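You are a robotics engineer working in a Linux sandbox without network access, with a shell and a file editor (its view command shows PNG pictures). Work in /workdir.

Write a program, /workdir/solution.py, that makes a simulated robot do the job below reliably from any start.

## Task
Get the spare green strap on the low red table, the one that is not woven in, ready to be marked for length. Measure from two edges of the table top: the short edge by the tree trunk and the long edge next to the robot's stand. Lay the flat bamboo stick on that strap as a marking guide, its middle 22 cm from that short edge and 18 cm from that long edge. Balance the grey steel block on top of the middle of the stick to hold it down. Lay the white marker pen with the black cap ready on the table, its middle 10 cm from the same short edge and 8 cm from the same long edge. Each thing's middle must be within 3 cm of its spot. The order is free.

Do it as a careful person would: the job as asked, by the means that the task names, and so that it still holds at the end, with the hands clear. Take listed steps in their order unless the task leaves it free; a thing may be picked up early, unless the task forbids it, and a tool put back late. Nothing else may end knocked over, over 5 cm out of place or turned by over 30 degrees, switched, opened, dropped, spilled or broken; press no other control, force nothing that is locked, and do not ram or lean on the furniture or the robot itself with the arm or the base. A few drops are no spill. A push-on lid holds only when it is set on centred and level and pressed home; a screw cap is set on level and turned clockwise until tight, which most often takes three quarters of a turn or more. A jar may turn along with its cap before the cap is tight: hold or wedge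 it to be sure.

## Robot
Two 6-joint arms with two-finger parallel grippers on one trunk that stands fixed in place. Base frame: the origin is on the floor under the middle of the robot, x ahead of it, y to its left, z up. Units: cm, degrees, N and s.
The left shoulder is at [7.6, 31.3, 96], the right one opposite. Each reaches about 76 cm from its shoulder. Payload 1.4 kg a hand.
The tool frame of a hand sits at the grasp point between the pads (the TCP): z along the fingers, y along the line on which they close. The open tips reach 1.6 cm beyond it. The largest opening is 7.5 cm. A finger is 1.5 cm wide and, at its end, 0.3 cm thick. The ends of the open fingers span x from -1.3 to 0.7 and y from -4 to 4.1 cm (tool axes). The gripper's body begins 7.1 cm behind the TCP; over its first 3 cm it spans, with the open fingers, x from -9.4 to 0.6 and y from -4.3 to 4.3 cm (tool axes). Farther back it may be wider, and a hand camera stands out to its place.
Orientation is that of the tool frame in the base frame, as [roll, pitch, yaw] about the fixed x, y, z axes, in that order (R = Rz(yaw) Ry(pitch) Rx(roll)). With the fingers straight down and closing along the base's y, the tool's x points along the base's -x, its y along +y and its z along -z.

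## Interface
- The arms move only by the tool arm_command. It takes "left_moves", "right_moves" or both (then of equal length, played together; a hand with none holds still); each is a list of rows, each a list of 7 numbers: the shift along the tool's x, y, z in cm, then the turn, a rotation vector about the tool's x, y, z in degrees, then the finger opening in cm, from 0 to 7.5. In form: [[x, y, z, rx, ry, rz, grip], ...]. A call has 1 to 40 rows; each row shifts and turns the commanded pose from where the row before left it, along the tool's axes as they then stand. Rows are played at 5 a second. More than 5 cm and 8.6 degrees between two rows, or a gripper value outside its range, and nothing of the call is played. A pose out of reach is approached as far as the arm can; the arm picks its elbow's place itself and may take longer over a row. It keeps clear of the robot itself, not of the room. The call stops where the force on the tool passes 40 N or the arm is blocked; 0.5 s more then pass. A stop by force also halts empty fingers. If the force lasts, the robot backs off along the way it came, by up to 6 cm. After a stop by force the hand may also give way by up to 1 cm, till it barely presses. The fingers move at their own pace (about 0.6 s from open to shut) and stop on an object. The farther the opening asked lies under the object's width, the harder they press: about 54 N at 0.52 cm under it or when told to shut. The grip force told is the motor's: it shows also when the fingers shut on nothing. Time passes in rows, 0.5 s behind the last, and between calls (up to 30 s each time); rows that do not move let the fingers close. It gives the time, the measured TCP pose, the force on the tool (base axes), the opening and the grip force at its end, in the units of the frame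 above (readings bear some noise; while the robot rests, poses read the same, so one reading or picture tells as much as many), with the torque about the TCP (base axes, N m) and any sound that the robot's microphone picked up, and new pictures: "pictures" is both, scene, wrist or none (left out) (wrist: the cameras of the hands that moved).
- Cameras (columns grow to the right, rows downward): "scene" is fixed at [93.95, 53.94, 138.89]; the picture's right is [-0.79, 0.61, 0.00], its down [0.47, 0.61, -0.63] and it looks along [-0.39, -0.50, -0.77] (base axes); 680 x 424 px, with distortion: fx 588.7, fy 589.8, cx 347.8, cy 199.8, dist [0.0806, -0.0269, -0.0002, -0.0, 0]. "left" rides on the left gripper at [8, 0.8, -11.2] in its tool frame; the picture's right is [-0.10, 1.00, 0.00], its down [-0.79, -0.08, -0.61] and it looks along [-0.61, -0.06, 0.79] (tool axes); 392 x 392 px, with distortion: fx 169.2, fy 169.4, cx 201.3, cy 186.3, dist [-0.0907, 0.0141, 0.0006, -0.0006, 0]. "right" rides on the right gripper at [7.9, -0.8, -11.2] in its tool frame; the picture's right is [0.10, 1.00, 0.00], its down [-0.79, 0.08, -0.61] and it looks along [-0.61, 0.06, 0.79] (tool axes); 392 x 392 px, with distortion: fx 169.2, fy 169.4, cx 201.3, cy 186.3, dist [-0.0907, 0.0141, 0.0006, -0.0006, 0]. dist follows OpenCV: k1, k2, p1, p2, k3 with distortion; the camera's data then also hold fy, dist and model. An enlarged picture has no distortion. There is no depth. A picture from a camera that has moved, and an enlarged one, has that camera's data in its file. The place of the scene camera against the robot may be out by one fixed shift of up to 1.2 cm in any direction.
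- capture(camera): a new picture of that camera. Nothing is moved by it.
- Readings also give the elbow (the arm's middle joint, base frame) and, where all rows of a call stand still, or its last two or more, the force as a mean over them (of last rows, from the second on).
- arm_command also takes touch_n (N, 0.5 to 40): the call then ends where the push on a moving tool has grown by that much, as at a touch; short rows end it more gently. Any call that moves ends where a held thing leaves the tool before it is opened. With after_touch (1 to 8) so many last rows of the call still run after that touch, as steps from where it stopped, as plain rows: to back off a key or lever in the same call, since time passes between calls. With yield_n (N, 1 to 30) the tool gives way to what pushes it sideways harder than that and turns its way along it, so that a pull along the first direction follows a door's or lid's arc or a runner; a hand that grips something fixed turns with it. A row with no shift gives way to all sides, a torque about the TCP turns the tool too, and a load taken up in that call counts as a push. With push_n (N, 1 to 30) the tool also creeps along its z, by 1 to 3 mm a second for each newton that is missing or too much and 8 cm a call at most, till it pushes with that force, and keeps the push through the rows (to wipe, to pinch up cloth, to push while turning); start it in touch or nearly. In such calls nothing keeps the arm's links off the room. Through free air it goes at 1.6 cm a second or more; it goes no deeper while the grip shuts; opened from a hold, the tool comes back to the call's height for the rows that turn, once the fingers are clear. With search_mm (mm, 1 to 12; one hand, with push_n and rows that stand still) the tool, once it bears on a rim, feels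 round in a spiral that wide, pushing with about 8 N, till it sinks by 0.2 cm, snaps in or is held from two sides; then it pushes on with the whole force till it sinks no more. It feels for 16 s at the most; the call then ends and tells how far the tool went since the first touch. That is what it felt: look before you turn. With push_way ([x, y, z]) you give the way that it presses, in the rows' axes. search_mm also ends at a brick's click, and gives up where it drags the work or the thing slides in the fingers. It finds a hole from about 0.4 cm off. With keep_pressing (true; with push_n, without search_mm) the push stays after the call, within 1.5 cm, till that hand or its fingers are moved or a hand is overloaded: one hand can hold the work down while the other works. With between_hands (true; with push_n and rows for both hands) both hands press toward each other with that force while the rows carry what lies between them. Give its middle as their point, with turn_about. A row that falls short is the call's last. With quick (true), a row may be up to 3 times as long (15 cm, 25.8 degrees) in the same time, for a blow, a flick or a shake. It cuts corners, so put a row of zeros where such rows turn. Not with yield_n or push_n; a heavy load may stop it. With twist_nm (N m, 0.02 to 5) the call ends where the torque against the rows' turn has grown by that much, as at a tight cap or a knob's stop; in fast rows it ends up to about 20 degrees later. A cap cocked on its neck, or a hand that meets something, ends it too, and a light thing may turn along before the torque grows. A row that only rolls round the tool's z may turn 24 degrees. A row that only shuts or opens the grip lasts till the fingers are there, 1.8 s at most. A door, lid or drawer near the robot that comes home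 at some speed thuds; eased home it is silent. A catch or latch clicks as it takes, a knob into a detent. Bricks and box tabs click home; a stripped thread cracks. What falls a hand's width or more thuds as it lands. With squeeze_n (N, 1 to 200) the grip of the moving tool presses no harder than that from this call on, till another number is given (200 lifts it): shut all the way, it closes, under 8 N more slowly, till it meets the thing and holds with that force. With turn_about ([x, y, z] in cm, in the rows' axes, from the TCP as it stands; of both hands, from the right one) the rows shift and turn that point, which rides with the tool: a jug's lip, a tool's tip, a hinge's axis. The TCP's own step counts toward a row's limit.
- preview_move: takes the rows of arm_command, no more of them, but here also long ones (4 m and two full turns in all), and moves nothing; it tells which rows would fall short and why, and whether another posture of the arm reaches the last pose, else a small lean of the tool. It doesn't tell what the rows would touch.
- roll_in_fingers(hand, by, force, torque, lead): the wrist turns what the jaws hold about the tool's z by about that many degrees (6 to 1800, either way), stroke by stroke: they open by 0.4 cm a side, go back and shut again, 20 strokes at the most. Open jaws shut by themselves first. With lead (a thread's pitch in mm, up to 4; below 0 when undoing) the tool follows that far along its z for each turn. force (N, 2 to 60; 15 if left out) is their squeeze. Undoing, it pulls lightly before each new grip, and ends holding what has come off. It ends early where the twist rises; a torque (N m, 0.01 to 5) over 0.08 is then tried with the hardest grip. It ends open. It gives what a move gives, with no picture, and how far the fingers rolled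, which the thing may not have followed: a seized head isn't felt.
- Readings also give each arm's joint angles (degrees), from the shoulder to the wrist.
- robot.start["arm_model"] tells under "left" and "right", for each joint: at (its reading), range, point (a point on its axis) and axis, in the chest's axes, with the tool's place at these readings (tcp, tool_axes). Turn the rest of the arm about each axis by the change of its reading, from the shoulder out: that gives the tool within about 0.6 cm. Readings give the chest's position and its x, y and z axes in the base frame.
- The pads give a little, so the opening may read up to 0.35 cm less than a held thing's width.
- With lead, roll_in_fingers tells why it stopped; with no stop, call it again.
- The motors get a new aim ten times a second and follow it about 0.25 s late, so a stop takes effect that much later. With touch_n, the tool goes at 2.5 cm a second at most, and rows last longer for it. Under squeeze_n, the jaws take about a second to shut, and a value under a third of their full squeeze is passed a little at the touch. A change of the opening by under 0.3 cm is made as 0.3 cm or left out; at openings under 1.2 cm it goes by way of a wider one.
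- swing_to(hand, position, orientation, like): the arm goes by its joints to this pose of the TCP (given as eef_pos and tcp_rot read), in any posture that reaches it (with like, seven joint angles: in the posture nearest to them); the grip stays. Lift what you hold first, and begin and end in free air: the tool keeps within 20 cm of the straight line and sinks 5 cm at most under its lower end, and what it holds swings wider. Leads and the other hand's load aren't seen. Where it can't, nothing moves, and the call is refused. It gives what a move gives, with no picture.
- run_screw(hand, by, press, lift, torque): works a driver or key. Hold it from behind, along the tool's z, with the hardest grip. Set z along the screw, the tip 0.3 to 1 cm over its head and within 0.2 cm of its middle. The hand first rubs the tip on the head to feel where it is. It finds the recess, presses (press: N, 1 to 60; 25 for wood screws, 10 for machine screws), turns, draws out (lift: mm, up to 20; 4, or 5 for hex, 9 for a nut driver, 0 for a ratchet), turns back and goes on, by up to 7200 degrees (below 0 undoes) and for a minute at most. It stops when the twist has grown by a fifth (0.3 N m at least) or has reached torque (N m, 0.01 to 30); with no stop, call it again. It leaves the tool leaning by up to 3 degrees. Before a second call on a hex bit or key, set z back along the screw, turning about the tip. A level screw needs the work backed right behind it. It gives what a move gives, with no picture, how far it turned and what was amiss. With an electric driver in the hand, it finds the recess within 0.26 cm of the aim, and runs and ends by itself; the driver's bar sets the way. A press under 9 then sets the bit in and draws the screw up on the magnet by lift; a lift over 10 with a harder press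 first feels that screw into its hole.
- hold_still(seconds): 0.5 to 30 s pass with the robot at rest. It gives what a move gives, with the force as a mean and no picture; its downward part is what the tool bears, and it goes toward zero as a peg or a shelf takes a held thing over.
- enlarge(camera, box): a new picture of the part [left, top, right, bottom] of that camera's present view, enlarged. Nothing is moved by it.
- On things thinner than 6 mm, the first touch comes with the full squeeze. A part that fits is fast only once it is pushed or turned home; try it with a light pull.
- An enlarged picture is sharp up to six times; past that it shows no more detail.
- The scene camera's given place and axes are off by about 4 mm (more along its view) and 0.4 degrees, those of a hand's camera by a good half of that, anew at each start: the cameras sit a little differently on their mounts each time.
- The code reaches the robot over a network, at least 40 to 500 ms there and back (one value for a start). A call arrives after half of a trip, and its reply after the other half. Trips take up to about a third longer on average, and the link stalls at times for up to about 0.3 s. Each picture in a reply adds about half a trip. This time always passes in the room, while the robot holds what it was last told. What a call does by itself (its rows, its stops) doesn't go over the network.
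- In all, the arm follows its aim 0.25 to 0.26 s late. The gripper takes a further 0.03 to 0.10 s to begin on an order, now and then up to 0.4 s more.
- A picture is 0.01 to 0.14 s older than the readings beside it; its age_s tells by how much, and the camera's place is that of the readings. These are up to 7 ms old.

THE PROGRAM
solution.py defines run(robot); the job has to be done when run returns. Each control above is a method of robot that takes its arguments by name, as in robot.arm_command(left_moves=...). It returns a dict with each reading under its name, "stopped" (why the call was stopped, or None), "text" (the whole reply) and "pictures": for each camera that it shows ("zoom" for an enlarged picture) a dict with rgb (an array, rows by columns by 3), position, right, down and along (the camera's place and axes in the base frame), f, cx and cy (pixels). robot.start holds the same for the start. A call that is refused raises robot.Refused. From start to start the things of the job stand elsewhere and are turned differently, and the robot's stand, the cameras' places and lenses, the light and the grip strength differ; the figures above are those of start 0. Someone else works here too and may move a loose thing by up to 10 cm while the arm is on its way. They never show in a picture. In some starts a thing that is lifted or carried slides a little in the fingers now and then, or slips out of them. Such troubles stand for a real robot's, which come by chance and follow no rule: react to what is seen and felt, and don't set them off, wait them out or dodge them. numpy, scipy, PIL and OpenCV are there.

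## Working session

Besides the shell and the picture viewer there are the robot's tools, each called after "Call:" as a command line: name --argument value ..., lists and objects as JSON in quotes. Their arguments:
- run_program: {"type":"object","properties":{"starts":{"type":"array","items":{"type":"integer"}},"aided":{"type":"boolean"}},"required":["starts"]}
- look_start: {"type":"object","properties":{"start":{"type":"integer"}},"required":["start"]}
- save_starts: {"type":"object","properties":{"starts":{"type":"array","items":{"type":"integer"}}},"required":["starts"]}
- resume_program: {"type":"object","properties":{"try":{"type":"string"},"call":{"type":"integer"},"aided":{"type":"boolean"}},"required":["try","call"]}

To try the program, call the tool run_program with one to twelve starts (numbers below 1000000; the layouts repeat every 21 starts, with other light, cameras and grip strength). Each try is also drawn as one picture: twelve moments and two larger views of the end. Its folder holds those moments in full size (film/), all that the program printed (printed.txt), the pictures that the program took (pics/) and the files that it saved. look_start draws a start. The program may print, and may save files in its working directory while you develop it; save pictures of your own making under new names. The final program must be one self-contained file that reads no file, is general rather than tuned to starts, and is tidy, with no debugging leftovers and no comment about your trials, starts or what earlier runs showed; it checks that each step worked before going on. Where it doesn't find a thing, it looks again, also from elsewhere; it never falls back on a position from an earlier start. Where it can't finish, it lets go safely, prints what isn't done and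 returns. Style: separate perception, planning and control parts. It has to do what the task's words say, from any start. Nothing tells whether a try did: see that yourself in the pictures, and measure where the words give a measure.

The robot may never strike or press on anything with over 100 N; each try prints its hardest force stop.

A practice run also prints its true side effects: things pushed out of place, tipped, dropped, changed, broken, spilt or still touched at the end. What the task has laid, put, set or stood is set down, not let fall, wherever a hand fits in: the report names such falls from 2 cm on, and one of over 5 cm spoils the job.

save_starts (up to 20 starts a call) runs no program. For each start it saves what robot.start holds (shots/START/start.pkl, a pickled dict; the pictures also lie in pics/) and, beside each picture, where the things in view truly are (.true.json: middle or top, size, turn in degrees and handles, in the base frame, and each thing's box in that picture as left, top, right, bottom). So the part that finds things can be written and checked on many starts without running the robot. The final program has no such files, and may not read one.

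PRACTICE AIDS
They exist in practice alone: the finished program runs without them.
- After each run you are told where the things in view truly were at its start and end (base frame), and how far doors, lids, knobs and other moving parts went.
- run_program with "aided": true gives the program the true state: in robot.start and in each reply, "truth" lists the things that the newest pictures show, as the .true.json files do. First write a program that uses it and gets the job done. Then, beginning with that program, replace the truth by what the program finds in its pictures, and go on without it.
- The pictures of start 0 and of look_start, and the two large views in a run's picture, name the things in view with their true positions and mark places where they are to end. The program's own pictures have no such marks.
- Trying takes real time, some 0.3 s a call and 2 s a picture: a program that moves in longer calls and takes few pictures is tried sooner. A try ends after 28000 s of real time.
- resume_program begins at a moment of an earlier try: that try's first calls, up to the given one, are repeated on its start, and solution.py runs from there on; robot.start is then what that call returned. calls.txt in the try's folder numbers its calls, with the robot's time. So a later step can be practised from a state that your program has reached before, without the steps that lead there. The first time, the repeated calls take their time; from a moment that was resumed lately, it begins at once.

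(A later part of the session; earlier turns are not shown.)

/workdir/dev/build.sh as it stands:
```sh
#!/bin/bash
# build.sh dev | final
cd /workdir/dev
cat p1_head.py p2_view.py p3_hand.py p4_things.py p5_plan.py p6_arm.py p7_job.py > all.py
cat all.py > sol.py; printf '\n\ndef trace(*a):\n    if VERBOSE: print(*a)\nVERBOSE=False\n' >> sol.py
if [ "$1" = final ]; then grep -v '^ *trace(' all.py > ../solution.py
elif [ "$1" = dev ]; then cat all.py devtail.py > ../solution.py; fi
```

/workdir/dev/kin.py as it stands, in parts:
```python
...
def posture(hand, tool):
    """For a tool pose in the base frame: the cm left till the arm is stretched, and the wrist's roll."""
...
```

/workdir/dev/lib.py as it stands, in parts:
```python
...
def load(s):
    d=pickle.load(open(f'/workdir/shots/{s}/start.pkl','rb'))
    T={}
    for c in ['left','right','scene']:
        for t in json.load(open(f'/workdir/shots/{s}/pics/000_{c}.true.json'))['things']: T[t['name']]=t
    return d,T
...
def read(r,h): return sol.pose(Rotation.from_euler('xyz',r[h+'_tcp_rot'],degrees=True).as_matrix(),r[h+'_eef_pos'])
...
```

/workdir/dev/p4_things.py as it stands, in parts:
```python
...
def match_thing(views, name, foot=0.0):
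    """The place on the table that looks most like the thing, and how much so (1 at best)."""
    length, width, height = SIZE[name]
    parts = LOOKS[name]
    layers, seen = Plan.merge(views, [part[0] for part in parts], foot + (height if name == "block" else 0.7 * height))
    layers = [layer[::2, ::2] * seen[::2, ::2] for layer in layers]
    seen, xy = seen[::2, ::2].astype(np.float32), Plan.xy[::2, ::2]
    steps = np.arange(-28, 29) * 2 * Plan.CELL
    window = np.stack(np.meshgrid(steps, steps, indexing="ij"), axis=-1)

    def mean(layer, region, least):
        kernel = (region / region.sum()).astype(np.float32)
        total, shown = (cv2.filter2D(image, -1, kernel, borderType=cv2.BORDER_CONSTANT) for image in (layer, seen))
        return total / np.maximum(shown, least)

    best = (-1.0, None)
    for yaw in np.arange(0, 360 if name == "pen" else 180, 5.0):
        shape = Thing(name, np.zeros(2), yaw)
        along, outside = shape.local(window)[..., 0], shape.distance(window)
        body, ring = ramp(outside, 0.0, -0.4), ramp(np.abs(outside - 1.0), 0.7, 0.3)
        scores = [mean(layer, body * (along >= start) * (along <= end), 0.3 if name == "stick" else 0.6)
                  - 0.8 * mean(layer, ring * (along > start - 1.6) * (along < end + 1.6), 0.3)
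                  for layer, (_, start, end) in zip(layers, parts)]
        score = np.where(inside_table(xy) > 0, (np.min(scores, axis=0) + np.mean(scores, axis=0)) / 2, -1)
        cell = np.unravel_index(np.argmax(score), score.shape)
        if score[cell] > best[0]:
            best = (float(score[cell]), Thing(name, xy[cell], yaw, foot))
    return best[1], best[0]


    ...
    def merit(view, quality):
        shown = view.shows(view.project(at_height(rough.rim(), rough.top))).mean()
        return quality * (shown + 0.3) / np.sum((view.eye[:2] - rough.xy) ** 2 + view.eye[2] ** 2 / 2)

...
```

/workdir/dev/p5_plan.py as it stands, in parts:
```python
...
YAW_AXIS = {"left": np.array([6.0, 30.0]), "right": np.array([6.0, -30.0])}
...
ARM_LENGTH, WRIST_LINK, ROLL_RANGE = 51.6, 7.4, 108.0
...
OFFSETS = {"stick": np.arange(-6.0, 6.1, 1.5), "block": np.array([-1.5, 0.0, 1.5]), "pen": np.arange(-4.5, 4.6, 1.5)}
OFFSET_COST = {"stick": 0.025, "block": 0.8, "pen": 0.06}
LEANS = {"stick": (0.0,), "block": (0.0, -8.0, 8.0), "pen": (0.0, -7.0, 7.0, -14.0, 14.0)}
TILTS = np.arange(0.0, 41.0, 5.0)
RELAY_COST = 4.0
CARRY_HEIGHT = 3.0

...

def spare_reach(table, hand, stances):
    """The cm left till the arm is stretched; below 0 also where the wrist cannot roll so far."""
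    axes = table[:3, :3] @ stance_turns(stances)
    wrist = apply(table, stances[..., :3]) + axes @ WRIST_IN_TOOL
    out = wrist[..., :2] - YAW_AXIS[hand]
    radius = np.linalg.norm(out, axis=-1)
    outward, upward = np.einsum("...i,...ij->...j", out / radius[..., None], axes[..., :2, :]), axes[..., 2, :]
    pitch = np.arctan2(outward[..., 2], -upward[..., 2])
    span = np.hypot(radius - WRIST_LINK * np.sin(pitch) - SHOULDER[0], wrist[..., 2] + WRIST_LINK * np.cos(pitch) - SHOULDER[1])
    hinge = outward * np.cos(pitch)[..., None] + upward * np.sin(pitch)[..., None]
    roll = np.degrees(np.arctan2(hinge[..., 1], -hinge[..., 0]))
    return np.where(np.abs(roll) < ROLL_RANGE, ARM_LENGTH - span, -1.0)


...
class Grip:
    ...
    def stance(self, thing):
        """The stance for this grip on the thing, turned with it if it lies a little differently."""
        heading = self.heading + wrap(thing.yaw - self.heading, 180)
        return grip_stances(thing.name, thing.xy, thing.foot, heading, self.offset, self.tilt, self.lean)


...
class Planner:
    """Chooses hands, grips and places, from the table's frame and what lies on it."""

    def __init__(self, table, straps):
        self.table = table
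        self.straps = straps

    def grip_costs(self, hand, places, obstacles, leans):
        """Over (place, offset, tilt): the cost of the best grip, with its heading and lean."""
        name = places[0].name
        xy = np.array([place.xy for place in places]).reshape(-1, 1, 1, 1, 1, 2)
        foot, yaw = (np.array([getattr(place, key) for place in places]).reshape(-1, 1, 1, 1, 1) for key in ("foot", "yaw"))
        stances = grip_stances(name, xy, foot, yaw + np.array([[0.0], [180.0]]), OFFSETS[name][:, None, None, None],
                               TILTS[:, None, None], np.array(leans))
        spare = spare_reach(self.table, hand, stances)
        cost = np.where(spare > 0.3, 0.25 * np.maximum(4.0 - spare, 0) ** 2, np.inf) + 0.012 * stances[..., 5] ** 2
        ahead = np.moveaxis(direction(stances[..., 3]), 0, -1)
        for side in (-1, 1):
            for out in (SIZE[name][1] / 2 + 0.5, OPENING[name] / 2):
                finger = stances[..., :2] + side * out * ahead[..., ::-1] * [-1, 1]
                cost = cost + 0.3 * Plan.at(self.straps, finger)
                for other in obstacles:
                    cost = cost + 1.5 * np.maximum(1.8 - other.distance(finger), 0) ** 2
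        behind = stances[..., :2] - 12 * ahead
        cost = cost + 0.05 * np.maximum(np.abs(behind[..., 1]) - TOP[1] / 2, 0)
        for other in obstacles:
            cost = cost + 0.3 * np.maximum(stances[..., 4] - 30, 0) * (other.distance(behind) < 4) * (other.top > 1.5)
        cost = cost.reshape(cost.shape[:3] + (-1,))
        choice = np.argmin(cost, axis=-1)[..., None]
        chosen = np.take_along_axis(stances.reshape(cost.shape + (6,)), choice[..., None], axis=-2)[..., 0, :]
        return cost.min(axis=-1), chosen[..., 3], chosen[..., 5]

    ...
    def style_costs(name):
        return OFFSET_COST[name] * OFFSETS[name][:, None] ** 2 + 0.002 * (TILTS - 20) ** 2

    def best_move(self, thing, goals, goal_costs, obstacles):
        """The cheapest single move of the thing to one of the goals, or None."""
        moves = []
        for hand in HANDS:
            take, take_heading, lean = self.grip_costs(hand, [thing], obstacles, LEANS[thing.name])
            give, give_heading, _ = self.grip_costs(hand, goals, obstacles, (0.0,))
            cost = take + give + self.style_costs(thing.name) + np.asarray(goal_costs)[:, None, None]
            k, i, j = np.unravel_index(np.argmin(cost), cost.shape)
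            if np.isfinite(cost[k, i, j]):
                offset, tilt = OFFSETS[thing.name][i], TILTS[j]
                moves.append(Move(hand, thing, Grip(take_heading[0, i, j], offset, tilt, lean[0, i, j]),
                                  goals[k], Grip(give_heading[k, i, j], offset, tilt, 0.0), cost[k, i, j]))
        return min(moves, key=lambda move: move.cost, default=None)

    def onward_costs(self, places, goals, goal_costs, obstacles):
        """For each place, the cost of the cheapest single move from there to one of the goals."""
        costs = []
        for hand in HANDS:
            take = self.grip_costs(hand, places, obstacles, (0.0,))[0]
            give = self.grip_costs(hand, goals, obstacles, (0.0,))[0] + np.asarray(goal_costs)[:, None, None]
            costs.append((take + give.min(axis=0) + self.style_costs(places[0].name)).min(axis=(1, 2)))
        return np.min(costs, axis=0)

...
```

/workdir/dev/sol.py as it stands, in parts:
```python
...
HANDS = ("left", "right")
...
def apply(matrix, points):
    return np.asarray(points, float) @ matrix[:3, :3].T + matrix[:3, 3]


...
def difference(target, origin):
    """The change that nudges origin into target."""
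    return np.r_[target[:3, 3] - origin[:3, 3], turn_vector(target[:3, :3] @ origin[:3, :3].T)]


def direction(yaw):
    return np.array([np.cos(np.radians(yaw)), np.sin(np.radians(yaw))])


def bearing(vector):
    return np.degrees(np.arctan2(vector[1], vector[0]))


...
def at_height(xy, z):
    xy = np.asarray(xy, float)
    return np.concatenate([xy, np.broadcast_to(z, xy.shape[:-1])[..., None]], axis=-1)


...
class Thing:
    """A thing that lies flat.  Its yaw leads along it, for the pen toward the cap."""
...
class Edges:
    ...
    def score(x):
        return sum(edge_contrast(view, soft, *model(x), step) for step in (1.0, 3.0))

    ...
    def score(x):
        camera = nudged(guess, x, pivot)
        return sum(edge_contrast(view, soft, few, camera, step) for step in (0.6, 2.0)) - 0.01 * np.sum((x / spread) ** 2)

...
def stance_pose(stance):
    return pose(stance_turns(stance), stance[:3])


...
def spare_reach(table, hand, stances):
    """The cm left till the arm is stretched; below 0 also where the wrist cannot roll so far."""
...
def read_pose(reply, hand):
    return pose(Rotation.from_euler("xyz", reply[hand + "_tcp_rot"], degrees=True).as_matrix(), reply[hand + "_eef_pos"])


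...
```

```bash
cd /workdir; ls runs/009_start14/film runs/009_start14/pics | head -60; cat runs/009_start14/printed.txt
```

```text
runs/009_start14/film:
00_0s.png
01_39s.png
02_76s.png
03_102s.png
04_144s.png
05_180s.png
06_219s.png
07_234s.png
08_245s.png
09_274s.png
10_303s.png
11_319s.png

runs/009_start14/pics:
000_left.json
000_left.png
000_right.json
000_right.png
000_scene.json
000_scene.png
003_left.json
003_left.png
004_right.json
004_right.png
006_scene.json
006_scene.png
010_left.json
010_left.png
012_left.json
012_left.png
016_scene.json
016_scene.png
019_scene.json
019_scene.png
033_left.json
033_left.png
034_scene.json
034_scene.png
036_left.json
036_left.png
037_scene.json
037_scene.png
039_scene.json
039_scene.png
042_scene.json
042_scene.png
044_scene.json
044_scene.png
047_scene.json
047_scene.png
051_left.json
051_left.png
052_right.json
052_right.png
053_scene.json
053_scene.png
057_left.json
057_left.png
059_left.json
Looking again: stopped in row 6 (right hand): the arm was blocked; the commanded pose is now the measured one
Done: the stick lies on the spare strap, the block is balanced on it and the pen lies ready.
```

```bash
cd /workdir/dev; python - <<'E'
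import pickle, numpy as np, glob
np.set_printoptions(precision=1,suppress=True,linewidth=200)
import lib, sol
for f in sorted(glob.glob('/workdir/runs/00[789]*/log.pkl')):
    L=pickle.load(open(f,'rb'))
    rows=[]
    for e in L:
        if e[0]=='send' and len(e)>5 and e[3]>0:
            h=e[1]; r=e[5]; cmd=e[4]@sol.stance_pose(e[2]); m=sol.read_pose(r,h); d=sol.difference(cmd,m)
            rows.append((np.linalg.norm(d[:3]),np.linalg.norm(d[3:]),e[2][4],h[0],sol.spare_reach(e[4],h,e[2])))
    print(f.split('/')[-2], ' '.join(f"{h}{a:.1f}/{b:.0f}/t{t:.0f}/s{s:.0f}" for a,b,t,h,s in rows))
E
```

```text
008_start0 l4.8/6/t28/s6 l5.7/7/t28/s6 l5.6/6/t28/s7 l5.1/6/t28/s11 l4.2/6/t27/s15 l2.9/4/t26/s15 l3.0/4/t26/s14 l2.9/4/t27/s14 r6.6/9/t41/s4 r7.4/10/t41/s5 r7.6/10/t41/s5 r8.0/10/t41/s6 r8.4/11/t44/s7 r8.7/12/t45/s7 r7.2/10/t45/s6 r7.3/11/t44/s5 r7.1/10/t44/s4 r6.9/10/t44/s4
008_start2 r6.7/9/t37/s3 r7.3/9/t37/s4 r7.7/10/t37/s4 r7.9/10/t37/s6 r8.1/11/t40/s6 r8.3/11/t42/s7 r7.4/10/t42/s6 r6.7/10/t42/s6 r7.0/10/t42/s5 r6.7/10/t42/s5 r6.4/9/t42/s5
009_start1 l4.5/5/t34/s1 l8.0/9/t35/s1 l7.0/8/t33/s1 l6.5/8/t33/s6 l5.2/7/t33/s11 l4.1/6/t33/s11 l4.1/6/t33/s10 l4.0/6/t33/s10 r4.4/6/t25/s5 r5.5/6/t27/s6 r5.8/7/t26/s6 r5.9/7/t26/s6 r5.2/6/t27/s6 r4.8/6/t28/s5 r5.1/7/t28/s3 r5.0/6/t27/s3 r5.2/7/t27/s3 r5.2/7/t27/s2 r4.9/7/t28/s2
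009_start13 r4.4/6/t28/s5 r6.3/7/t30/s5 r6.2/7/t29/s5 r6.2/7/t29/s7 r6.3/8/t30/s8 r6.1/8/t31/s9 r6.1/7/t31/s8 r6.1/8/t31/s9 r5.6/7/t31/s9 r4.6/6/t31/s8 r4.8/6/t30/s9 r5.9/7/t32/s10 r6.1/7/t31/s10 r4.6/6/t31/s8 r5.0/6/t32/s6 r5.0/6/t31/s6 r5.2/6/t30/s5 r4.9/6/t30/s5 r5.9/8/t37/s7 r7.7/10/t39/s8 r7.2/9/t38/s8 r7.3/9/t37/s9 r6.8/9/t37/s9 r5.5/8/t38/s8 r5.7/8/t38/s8 r5.1/8/t38/s8 r5.9/8/t38/s7 r7.2/9/t39/s7 r7.1/9/t38/s8 r7.3/9/t38/s8 r6.7/9/t38/s7 r6.8/9/t39/s7 r5.7/8/t39/s7 r5.5/8/t38/s7 r5.8/8/t37/s7
009_start14 l6.0/8/t35/s2 l7.8/10/t36/s2 l8.0/10/t35/s3 l7.8/10/t35/s5 l7.8/10/t36/s6 l7.6/10/t38/s7 l7.2/10/t38/s8 l6.9/9/t38/s8 l6.3/8/t37/s7 l4.9/7/t35/s6 l3.6/5/t34/s5 l3.3/4/t32/s6 l3.5/4/t32/s5 l3.4/4/t33/s4 r8.1/11/t50/s3 r10.0/13/t51/s3 r10.0/13/t50/s3 r9.9/13/t50/s4 r12.5/17/t50/s4 r7.8/11/t43/s4 r7.5/11/t52/s5 r9.2/12/t54/s5 r9.5/13/t52/s6 r7.2/11/t52/s4 r7.8/11/t53/s3 r8.3/12/t52/s3 r8.0/11/t52/s2 r8.0/12/t52/s2
009_start4 r4.6/7/t35/s8 r6.3/8/t37/s8 r6.3/8/t36/s9 r6.0/8/t36/s8 r5.9/8/t37/s7 r6.2/9/t39/s5 r6.6/9/t40/s3 r7.8/10/t41/s4 r6.6/9/t42/s3 r6.2/9/t42/s4 r5.9/8/t41/s3 r9.3/11/t44/s3 r9.4/11/t42/s3 r8.5/10/t42/s3 r9.5/11/t42/s3 r7.0/10/t43/s3 r7.4/10/t42/s3 r6.9/9/t41/s2
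```

```bash
cd /workdir/dev; cat t_plan.py; cat t1.py; python - <<'E'
import pickle, numpy as np, glob
np.set_printoptions(precision=1,suppress=True,linewidth=200)
import lib, sol
for f in sorted(glob.glob('/workdir/runs/00[789]*/log.pkl')):
    L=pickle.load(open(f,'rb'))
    lines=[l for l in open(f.replace('log.pkl','out.txt')) if l.startswith('  send')]
    S=[e for e in L if e[0]=='send']
    if len(S)!=len(lines) or len(S[0])<6: print(f,'skip'); continue
    o=[]
    for e,l in zip(S,lines):
        s=float(sol.spare_reach(e[4],e[1],e[2]))
        if s<1.0 or 'SHORT' in l: o.append(f"{e[1][0]}{s:.2f}{'S' if 'SHORT' in l else ''}(e{e[5][e[1]+'_joint angles'][3]:.0f})")
    print(f.split('/')[-2],' '.join(o))
E
```

```text
from lib import *; import time
from sol import *
straps=np.load('straps.npy')
for s in range(21):
    d,T=load(s); tt=T['red table top']; F=pose(turn([0,0,tt['yaw']-90]),tt['top']); th=truth_things(T,F)
    P=Planner(F,straps); out=[]; t0=time.time(); L=Layout(th['stick'],th['block'],th['pen'],Thing('strap',STICK_SPOT,21.),straps,None)
    for k in range(8):
        u=undone(L,True)
        if not u: break
        m=next_move(P,L,u[0])
        if m is None: out.append('NONE'); break
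        sp=[float(spare_reach(F,m.hand,g.stance(t))) for g,t in ((m.take,m.thing),(m.give,m.goal))]
        ld=Load(replace(m.thing,yaw=m.take.stance(m.thing)[3]),m.take.stance(m.thing)); r=carry_route(F,m.hand,ld,ld.stance_for(m.goal,m.give.heading),L.others(m.thing.name))
        out.append(f"{m.hand[0].upper()}{m.thing.name[0]} o{m.take.offset:.0f} t{m.take.tilt:.0f} l{m.take.lean:.0f} h{m.take.heading:.0f}>{m.give.heading:.0f} @{m.goal.xy[0]:.0f},{m.goal.xy[1]:.0f} s{sp[0]:.1f},{sp[1]:.1f},{spare_reach(F,m.hand,r).min():.1f} c{ld.at(r[0]).foot:.1f}")
        setattr(L,m.thing.name,m.goal)
    print(s,' | '.join(out),round(time.time()-t0),flush=True)
from lib import *
from sol import *
sol.VERBOSE=True
for r in ('008_start0','008_start2'):
  L,V=logged(r); lay=None
  surv=[k for k in V if V[k].stance[2]>20]
  for a,b in zip(surv[::2],surv[1::2]):
    sol.VERBOSE=False
    import time; t0=time.time(); lay=read_layout([V[a].over_table(),V[b].over_table()],lay); print(a,lay.strap.xy,lay.strap.yaw,lay.strap.local(STICK_SPOT),lay.strap.local(lay.stick.xy),lay.stick.local(lay.block.xy),round(time.time()-t0,1))
L,V=logged('008_start0')
for k,t in ((17,TH('block',-4.19,10.46,17.2,4.24)),(18,TH('block',-3.55,10.0,15.7,3.0))):
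    h,q=fit_thing(V[k].over_table(),t,.3,.5); print(h,q,t.local(h.xy))
008_start0 l13.86S(e106) l13.85S(e130)
008_start2 l9.85S(e88) l9.82S(e89) l9.98S(e124)
009_start1 l0.99(e37) l0.61(e32) l0.61(e32) l0.56(e31) l0.74(e34) l0.69(e33) l-0.20S(e15) l0.24(e32) l-0.16(e26) l-0.21(e24) l-0.36(e22) l-0.36(e22) l-0.36(e20) l10.55S(e89)
009_start13 l-0.07(e24) l0.45(e32) l0.19(e29) l0.09(e29) l0.01(e25) l-0.05(e24) l-0.05(e24) l-0.05(e21) l0.82(e39)
009_start14 r12.90S(e96)
009_start4 r-0.29(e17) r-1.23S(e16) r-1.36S(e14) r-0.02(e14) r0.66(e33) r15.76S(e107) r0.24(e26) r-0.02(e21) r-0.48S(e20) r-0.48(e16) r-0.48(e16) r15.73S(e106)
```

```bash
cd /workdir/dev; for f in p4_things p5_plan p6_arm p7_job; do cp $f.py $f.bak; done
python - <<'E'
import re
def sub(f,a,b):
    s=open(f).read(); assert s.count(a)==1,(f,a,s.count(a)); open(f,'w').write(s.replace(a,b))
# ---- matching: prefer places that are seen in full
sub('p4_things.py','''    def mean(layer, region, least):
        kernel = (region / region.sum()).astype(np.float32)
        total, shown = (cv2.filter2D(image, -1, kernel, borderType=cv2.BORDER_CONSTANT) for image in (layer, seen))
        return total / np.maximum(shown, least)

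    best = (-1.0, None)
''','''    def spread(layer, region):
        return cv2.filter2D(layer, -1, (region / region.sum()).astype(np.float32), borderType=cv2.BORDER_CONSTANT)

    def mean(layer, region, least):
        return spread(layer, region) / np.maximum(spread(seen, region), least)

    matches = []
''')
sub('p4_things.py','''        cell = np.unravel_index(np.argmax(score), score.shape)
        if score[cell] > best[0]:
            best = (float(score[cell]), Thing(name, xy[cell], yaw, foot))
    return best[1], best[0]
''','''        merit = score * (1 + 0.8 * spread(seen, body))
        cell = np.unravel_index(np.argmax(merit), merit.shape)
        matches.append((merit[cell], Thing(name, xy[cell], yaw, foot), float(score[cell])))
    return max(matches, key=lambda match: match[0])[1:]
''')
sub('p4_things.py','''    """The place on the table that looks most like the thing, and how much so (1 at best)."""''',
'''    """The place on the table that shows most of the thing, and how much it looks like it (1 at best)."""''')
# ---- planning
sub('p5_plan.py','''def spare_reach(table, hand, stances):
    """The cm left till the arm is stretched; below 0 also where the wrist cannot roll so far."""
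''','''def posture(table, hand, stances):
    """The cm left till the arm is stretched, and the wrist's roll."""
''')
sub('p5_plan.py','''    roll = np.degrees(np.arctan2(hinge[..., 1], -hinge[..., 0]))
    return np.where(np.abs(roll) < ROLL_RANGE, ARM_LENGTH - span, -1.0)
''','''    return ARM_LENGTH - span, np.degrees(np.arctan2(hinge[..., 1], -hinge[..., 0]))


def spare_reach(table, hand, stances):
    """The cm left till the arm is stretched; below 0 also where the wrist cannot roll so far."""
    spare, roll = posture(table, hand, stances)
    return np.where(np.abs(roll) < ROLL_RANGE, spare, -1.0)


def within_reach(table, hand, stance):
    """The stance, drawn in toward the shoulder as far as the arm needs."""
    inward = apply(np.linalg.inv(table), at_height(YAW_AXIS[hand], 0.0)) - stance[:3]
    lack = max(0.1 - posture(table, hand, stance)[0], 0.0)
    return stance + 1.25 * lack * np.r_[direction(bearing(inward)), 0, 0, 0, 0]
''')
sub('p5_plan.py','''TILTS = np.arange(0.0, 41.0, 5.0)
''','''TILTS = np.arange(0.0, 41.0, 5.0)
MOST_TILT = {"stick": 40.0, "block": 30.0, "pen": 40.0}     # a heavy thing held out flat overtaxes the wrist
''')
sub('p5_plan.py','''    """Chooses hands, grips and places, from the table's frame and what lies on it."""

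    def __init__(self, table, straps):
        self.table = table
        self.straps = straps
''','''    """Chooses hands, grips and places, from the table's frame and what lies on it.

    errors tell by how much each hand truly lies off its reading; failed are moves not to be repeated as they were."""

    def __init__(self, table, straps, errors, failed):
        self.table, self.straps, self.errors, self.failed = table, straps, errors, failed
''')
sub('p5_plan.py','''        spare = spare_reach(self.table, hand, stances)
        cost = np.where(spare > 0.3, 0.25 * np.maximum(4.0 - spare, 0) ** 2, np.inf) + 0.012 * stances[..., 5] ** 2
''','''        spare = spare_reach(self.table, hand, stances - self.errors[hand])
        cost = 0.2 * np.maximum(4.5 - spare, 0) ** 2 + 3.0 * np.maximum(1.5 - spare, 0) ** 2 + 0.012 * stances[..., 5] ** 2
        cost = np.where(spare > -0.9, cost, np.inf)
''')
sub('p5_plan.py','''        return OFFSET_COST[name] * OFFSETS[name][:, None] ** 2 + 0.002 * (TILTS - 20) ** 2
''','''        return OFFSET_COST[name] * OFFSETS[name][:, None] ** 2 + 0.002 * (TILTS - 20) ** 2 + 8.0 * (TILTS > MOST_TILT[name])

    def repeat_costs(self, hand, thing):
        """Over (offset, tilt): the cost of gripping the thing much as in a move that failed there."""
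        tried = [move.take for move in self.failed if move.hand == hand and move.thing.name == thing.name
                 and np.linalg.norm(move.thing.xy - thing.xy) < 2.0]
        return sum(0.5 + 1.5 * (np.abs(OFFSETS[thing.name] - grip.offset) < 2)[:, None] * (np.abs(TILTS - grip.tilt) < 8)
                   for grip in tried)
''')
sub('p5_plan.py','''            cost = take + give + self.style_costs(thing.name) + np.asarray(goal_costs)[:, None, None]
''','''            cost = take + give + self.style_costs(thing.name) + self.repeat_costs(hand, thing) + np.reshape(goal_costs, (-1, 1, 1))
''')
sub('p5_plan.py','''[0] + np.asarray(goal_costs)[:, None, None]
''','''[0] + np.reshape(goal_costs, (-1, 1, 1))
''')
sub('t_plan.py','Planner(F,straps)','Planner(F,straps,{h:np.array(ERR) for h in HANDS},[])')
sub('t_plan.py','ld,ld.stance_for','ld,ld.stance,ld.stance_for')
sub('t_plan.py',"straps=np.load('straps.npy')","straps=np.load('straps.npy'); import sys; ERR=[float(a) for a in sys.argv[1:4]]+[0,0,0]")
sub('t_plan.py',"spare_reach(F,m.hand,g.stance(t))","spare_reach(F,m.hand,g.stance(t)-ERR)")
E
./build.sh none; (python t_plan.py 0 0 0.5 > /tmp/plan0.txt &  python t_plan.py -1 0 1.3 > /tmp/plan1.txt; wait); cat /tmp/plan0.txt
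```

```text
0 Lb o0 t20 l0 h-88>-90 @-16,20 s4.3,12.4,5.5 c3.0 | Ls o-4 t40 l0 h2>21 @-4,10 s4.9,3.5,4.8 c3.0 | Rb o0 t30 l0 h90>21 @-4,10 s3.7,4.0,5.0 c3.0 | Rp o-2 t30 l0 h-88>60 @-14,22 s15.6,4.2,5.5 c3.0 1
1 Lb o0 t30 l8 h-88>-90 @-16,18 s4.4,11.1,5.7 c3.0 | Ls o-6 t40 l0 h2>-30 @-6,0 s3.3,4.2,4.8 c3.0 | Rs o0 t25 l0 h-30>21 @-4,10 s7.7,4.4,5.6 c3.0 | Rb o0 t25 l0 h90>21 @-4,10 s6.9,4.9,5.8 c3.0 | Rp o0 t25 l0 h-88>60 @-14,22 s17.4,4.5,5.8 c3.0 3
2 Ls o-2 t25 l0 h2>0 @-8,14 s5.2,4.4,3.6 c3.0 | Rs o-2 t25 l0 h0>21 @-4,10 s5.0,5.7,6.3 c3.0 | Rb o0 t30 l0 h92>21 @-4,10 s3.1,6.5,4.4 c3.0 | Rp o0 t25 l0 h92>60 @-14,22 s11.7,4.5,5.8 c3.0 2
3 Rb o0 t20 l0 h92>0 @-8,-2 s7.3,7.3,8.6 c3.0 | Rs o-3 t35 l0 h2>21 @-4,10 s4.3,8.0,5.6 c3.0 | Rb o0 t30 l0 h0>21 @-4,10 s10.5,4.4,5.4 c3.0 | Rp o0 t25 l0 h92>60 @-14,22 s13.7,4.0,5.3 c3.0 1
4 Ls o-2 t30 l0 h2>-90 @-12,18 s8.3,3.9,5.2 c3.0 | Rs o-3 t35 l0 h90>21 @-4,10 s3.2,6.1,4.6 c3.0 | Rb o0 t30 l0 h92>21 @-4,10 s7.7,2.5,3.4 c3.0 | Rp o-2 t30 l0 h-88>60 @-14,22 s10.2,4.0,5.4 c3.0 2
5 Lb o0 t20 l0 h-88>-90 @-16,18 s4.4,11.7,5.6 c3.0 | Ls o-6 t40 l0 h2>21 @-4,10 s4.4,3.9,5.3 c3.0 | Rb o0 t30 l0 h90>21 @-4,10 s5.0,4.0,5.0 c3.0 | Rp o-2 t30 l0 h-88>60 @-14,22 s2.8,4.2,4.0 c3.0 1
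6 Ls o-4 t30 l0 h2>-90 @-10,18 s4.3,5.6,5.6 c3.0 | Rs o0 t25 l0 h90>21 @-4,10 s4.8,6.4,6.1 c3.0 | Rb o0 t20 l0 h92>21 @-4,10 s9.7,5.2,6.1 c3.0 | Rp o0 t20 l0 h-88>60 @-14,22 s18.1,5.9,7.2 c3.0 2
7 Rb o0 t15 l0 h92>0 @-12,-2 s11.6,14.1,13.0 c3.0 | Ls o-2 t30 l0 h2>21 @-4,10 s12.9,4.3,5.6 c3.0 | Rb o0 t20 l0 h0>21 @-4,10 s15.6,4.4,5.3 c3.0 | Rp o0 t25 l0 h-88>60 @-14,22 s11.0,4.1,5.4 c3.0 1
8 Ls o-4 t40 l0 h2>21 @-4,10 s4.3,6.8,5.8 c3.0 | Lb o0 t30 l0 h-88>21 @-4,10 s15.9,3.7,4.7 c3.0 | Rp o-3 t35 l-7 h92>60 @-14,22 s2.6,3.5,3.9 c3.0 0
9 Rb o0 t20 l0 h92>0 @-12,-2 s7.3,15.6,8.6 c3.0 | Ls o-2 t30 l0 h2>21 @-4,10 s17.9,4.3,5.6 c3.0 | Rb o0 t20 l0 h0>21 @-4,10 s15.6,4.4,5.3 c3.0 | Rp o0 t25 l0 h-88>60 @-14,22 s19.4,4.1,5.4 c3.0 1
10 Rb o0 t20 l0 h92>0 @-12,-2 s8.5,15.1,9.8 c3.0 | Ls o-4 t40 l0 h2>15 @-8,16 s3.7,4.5,5.1 c3.0 | Rs o0 t20 l0 h15>21 @-4,10 s4.6,4.7,5.9 c3.0 | Rb o0 t20 l0 h0>21 @-4,10 s15.1,5.2,6.1 c3.0 | Rp o0 t20 l0 h-88>60 @-14,22 s18.6,5.9,7.2 c3.0 3
11 Rb o0 t25 l0 h92>15 @-6,0 s4.8,8.2,6.1 c3.0 | Ls o-4 t35 l0 h2>21 @-4,10 s4.4,2.9,4.2 c3.0 | Rb o0 t30 l0 h15>21 @-4,10 s9.8,4.0,5.0 c3.0 | Rp o-2 t30 l0 h-88>60 @-14,22 s13.5,4.2,5.5 c3.0 1
12 Ls o0 t20 l0 h2>-90 @-10,18 s4.2,4.3,3.7 c3.0 | Rs o-2 t30 l0 h90>21 @-4,10 s4.1,7.3,5.5 c3.0 | Rb o0 t25 l0 h92>21 @-4,10 s4.4,4.9,5.6 c3.0 | Rp o0 t25 l0 h-88>60 @-14,22 s13.0,4.5,5.8 c3.0 2
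13 Rb o0 t25 l0 h92>15 @-6,0 s4.6,10.0,5.9 c3.0 | Rs o-6 t40 l0 h2>21 @-4,10 s2.1,13.5,3.5 c3.0 | Rb o0 t25 l0 h15>21 @-4,10 s10.0,4.9,5.8 c3.0 | Rp o0 t25 l7 h-88>60 @-14,22 s3.5,4.5,4.7 c3.0 1
14 Lb o0 t30 l8 h-88>-105 @-16,18 s2.9,6.7,4.1 c3.0 | Ls o-6 t40 l0 h2>21 @-4,10 s3.0,1.0,2.2 c3.0 | Rb o-2 t30 l0 h75>21 @-4,10 s3.9,1.5,2.5 c3.0 | Rp o-3 t35 l14 h-88>60 @-14,22 s2.8,3.8,4.1 c3.0 4
15 Ls o-3 t40 l0 h2>-90 @-8,18 s2.1,4.4,3.5 c3.0 | Rs o-2 t25 l0 h90>21 @-4,10 s3.9,7.8,5.2 c3.0 | Rb o0 t20 l0 h92>21 @-4,10 s8.1,5.2,6.1 c3.0 | Rp o0 t20 l0 h-88>60 @-14,22 s11.0,5.9,7.2 c3.0 2
16 Rb o0 t20 l0 h92>0 @-12,-2 s10.9,17.7,12.3 c3.0 | Ls o-6 t35 l0 h2>21 @-4,10 s11.1,2.4,3.6 c3.0 | Rb o0 t20 l0 h0>21 @-4,10 s17.7,7.1,8.0 c3.0 | Rp o0 t20 l0 h-88>60 @-14,22 s21.0,5.9,7.2 c3.0 1
17 Lb o0 t20 l0 h-88>-90 @-16,18 s11.5,15.5,12.9 c3.0 | Ls o-4 t40 l0 h2>21 @-4,10 s4.2,6.2,5.7 c3.0 | Rb o0 t20 l0 h90>21 @-4,10 s5.5,4.4,5.3 c3.0 | Rp o0 t25 l0 h92>60 @-14,22 s20.7,4.1,5.4 c3.0 1
18 Ls o-6 t35 l0 h2>15 @-8,14 s1.7,6.7,3.0 c3.0 | Rs o0 t25 l0 h15>21 @-4,10 s4.7,4.4,5.6 c3.0 | Rb o0 t30 l-8 h92>21 @-4,10 s1.6,6.5,2.8 c3.0 | Rp o0 t25 l0 h92>60 @-14,22 s15.6,4.5,5.8 c3.0 2
19 Ls o-2 t35 l0 h2>-105 @-8,18 s3.6,4.8,5.0 c3.0 | Rs o0 t20 l0 h75>21 @-4,10 s6.8,8.8,8.1 c3.0 | Rb o0 t20 l0 h92>21 @-4,10 s11.3,9.3,10.4 c3.0 | Rp o0 t20 l0 h-88>60 @-14,22 s10.7,9.2,10.6 c3.0 2
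20 Rb o0 t20 l0 h92>0 @-10,-2 s4.4,7.9,5.6 c3.0 | Ls o-4 t35 l0 h2>15 @-8,16 s3.3,4.4,4.7 c3.0 | Rs o-3 t30 l0 h15>21 @-4,10 s3.9,4.7,5.3 c3.0 | Rb o0 t30 l0 h0>21 @-4,10 s11.0,2.5,3.4 c3.0 | Rp o-2 t30 l7 h-88>60 @-14,22 s4.8,4.0,5.4 c3.0 3
```

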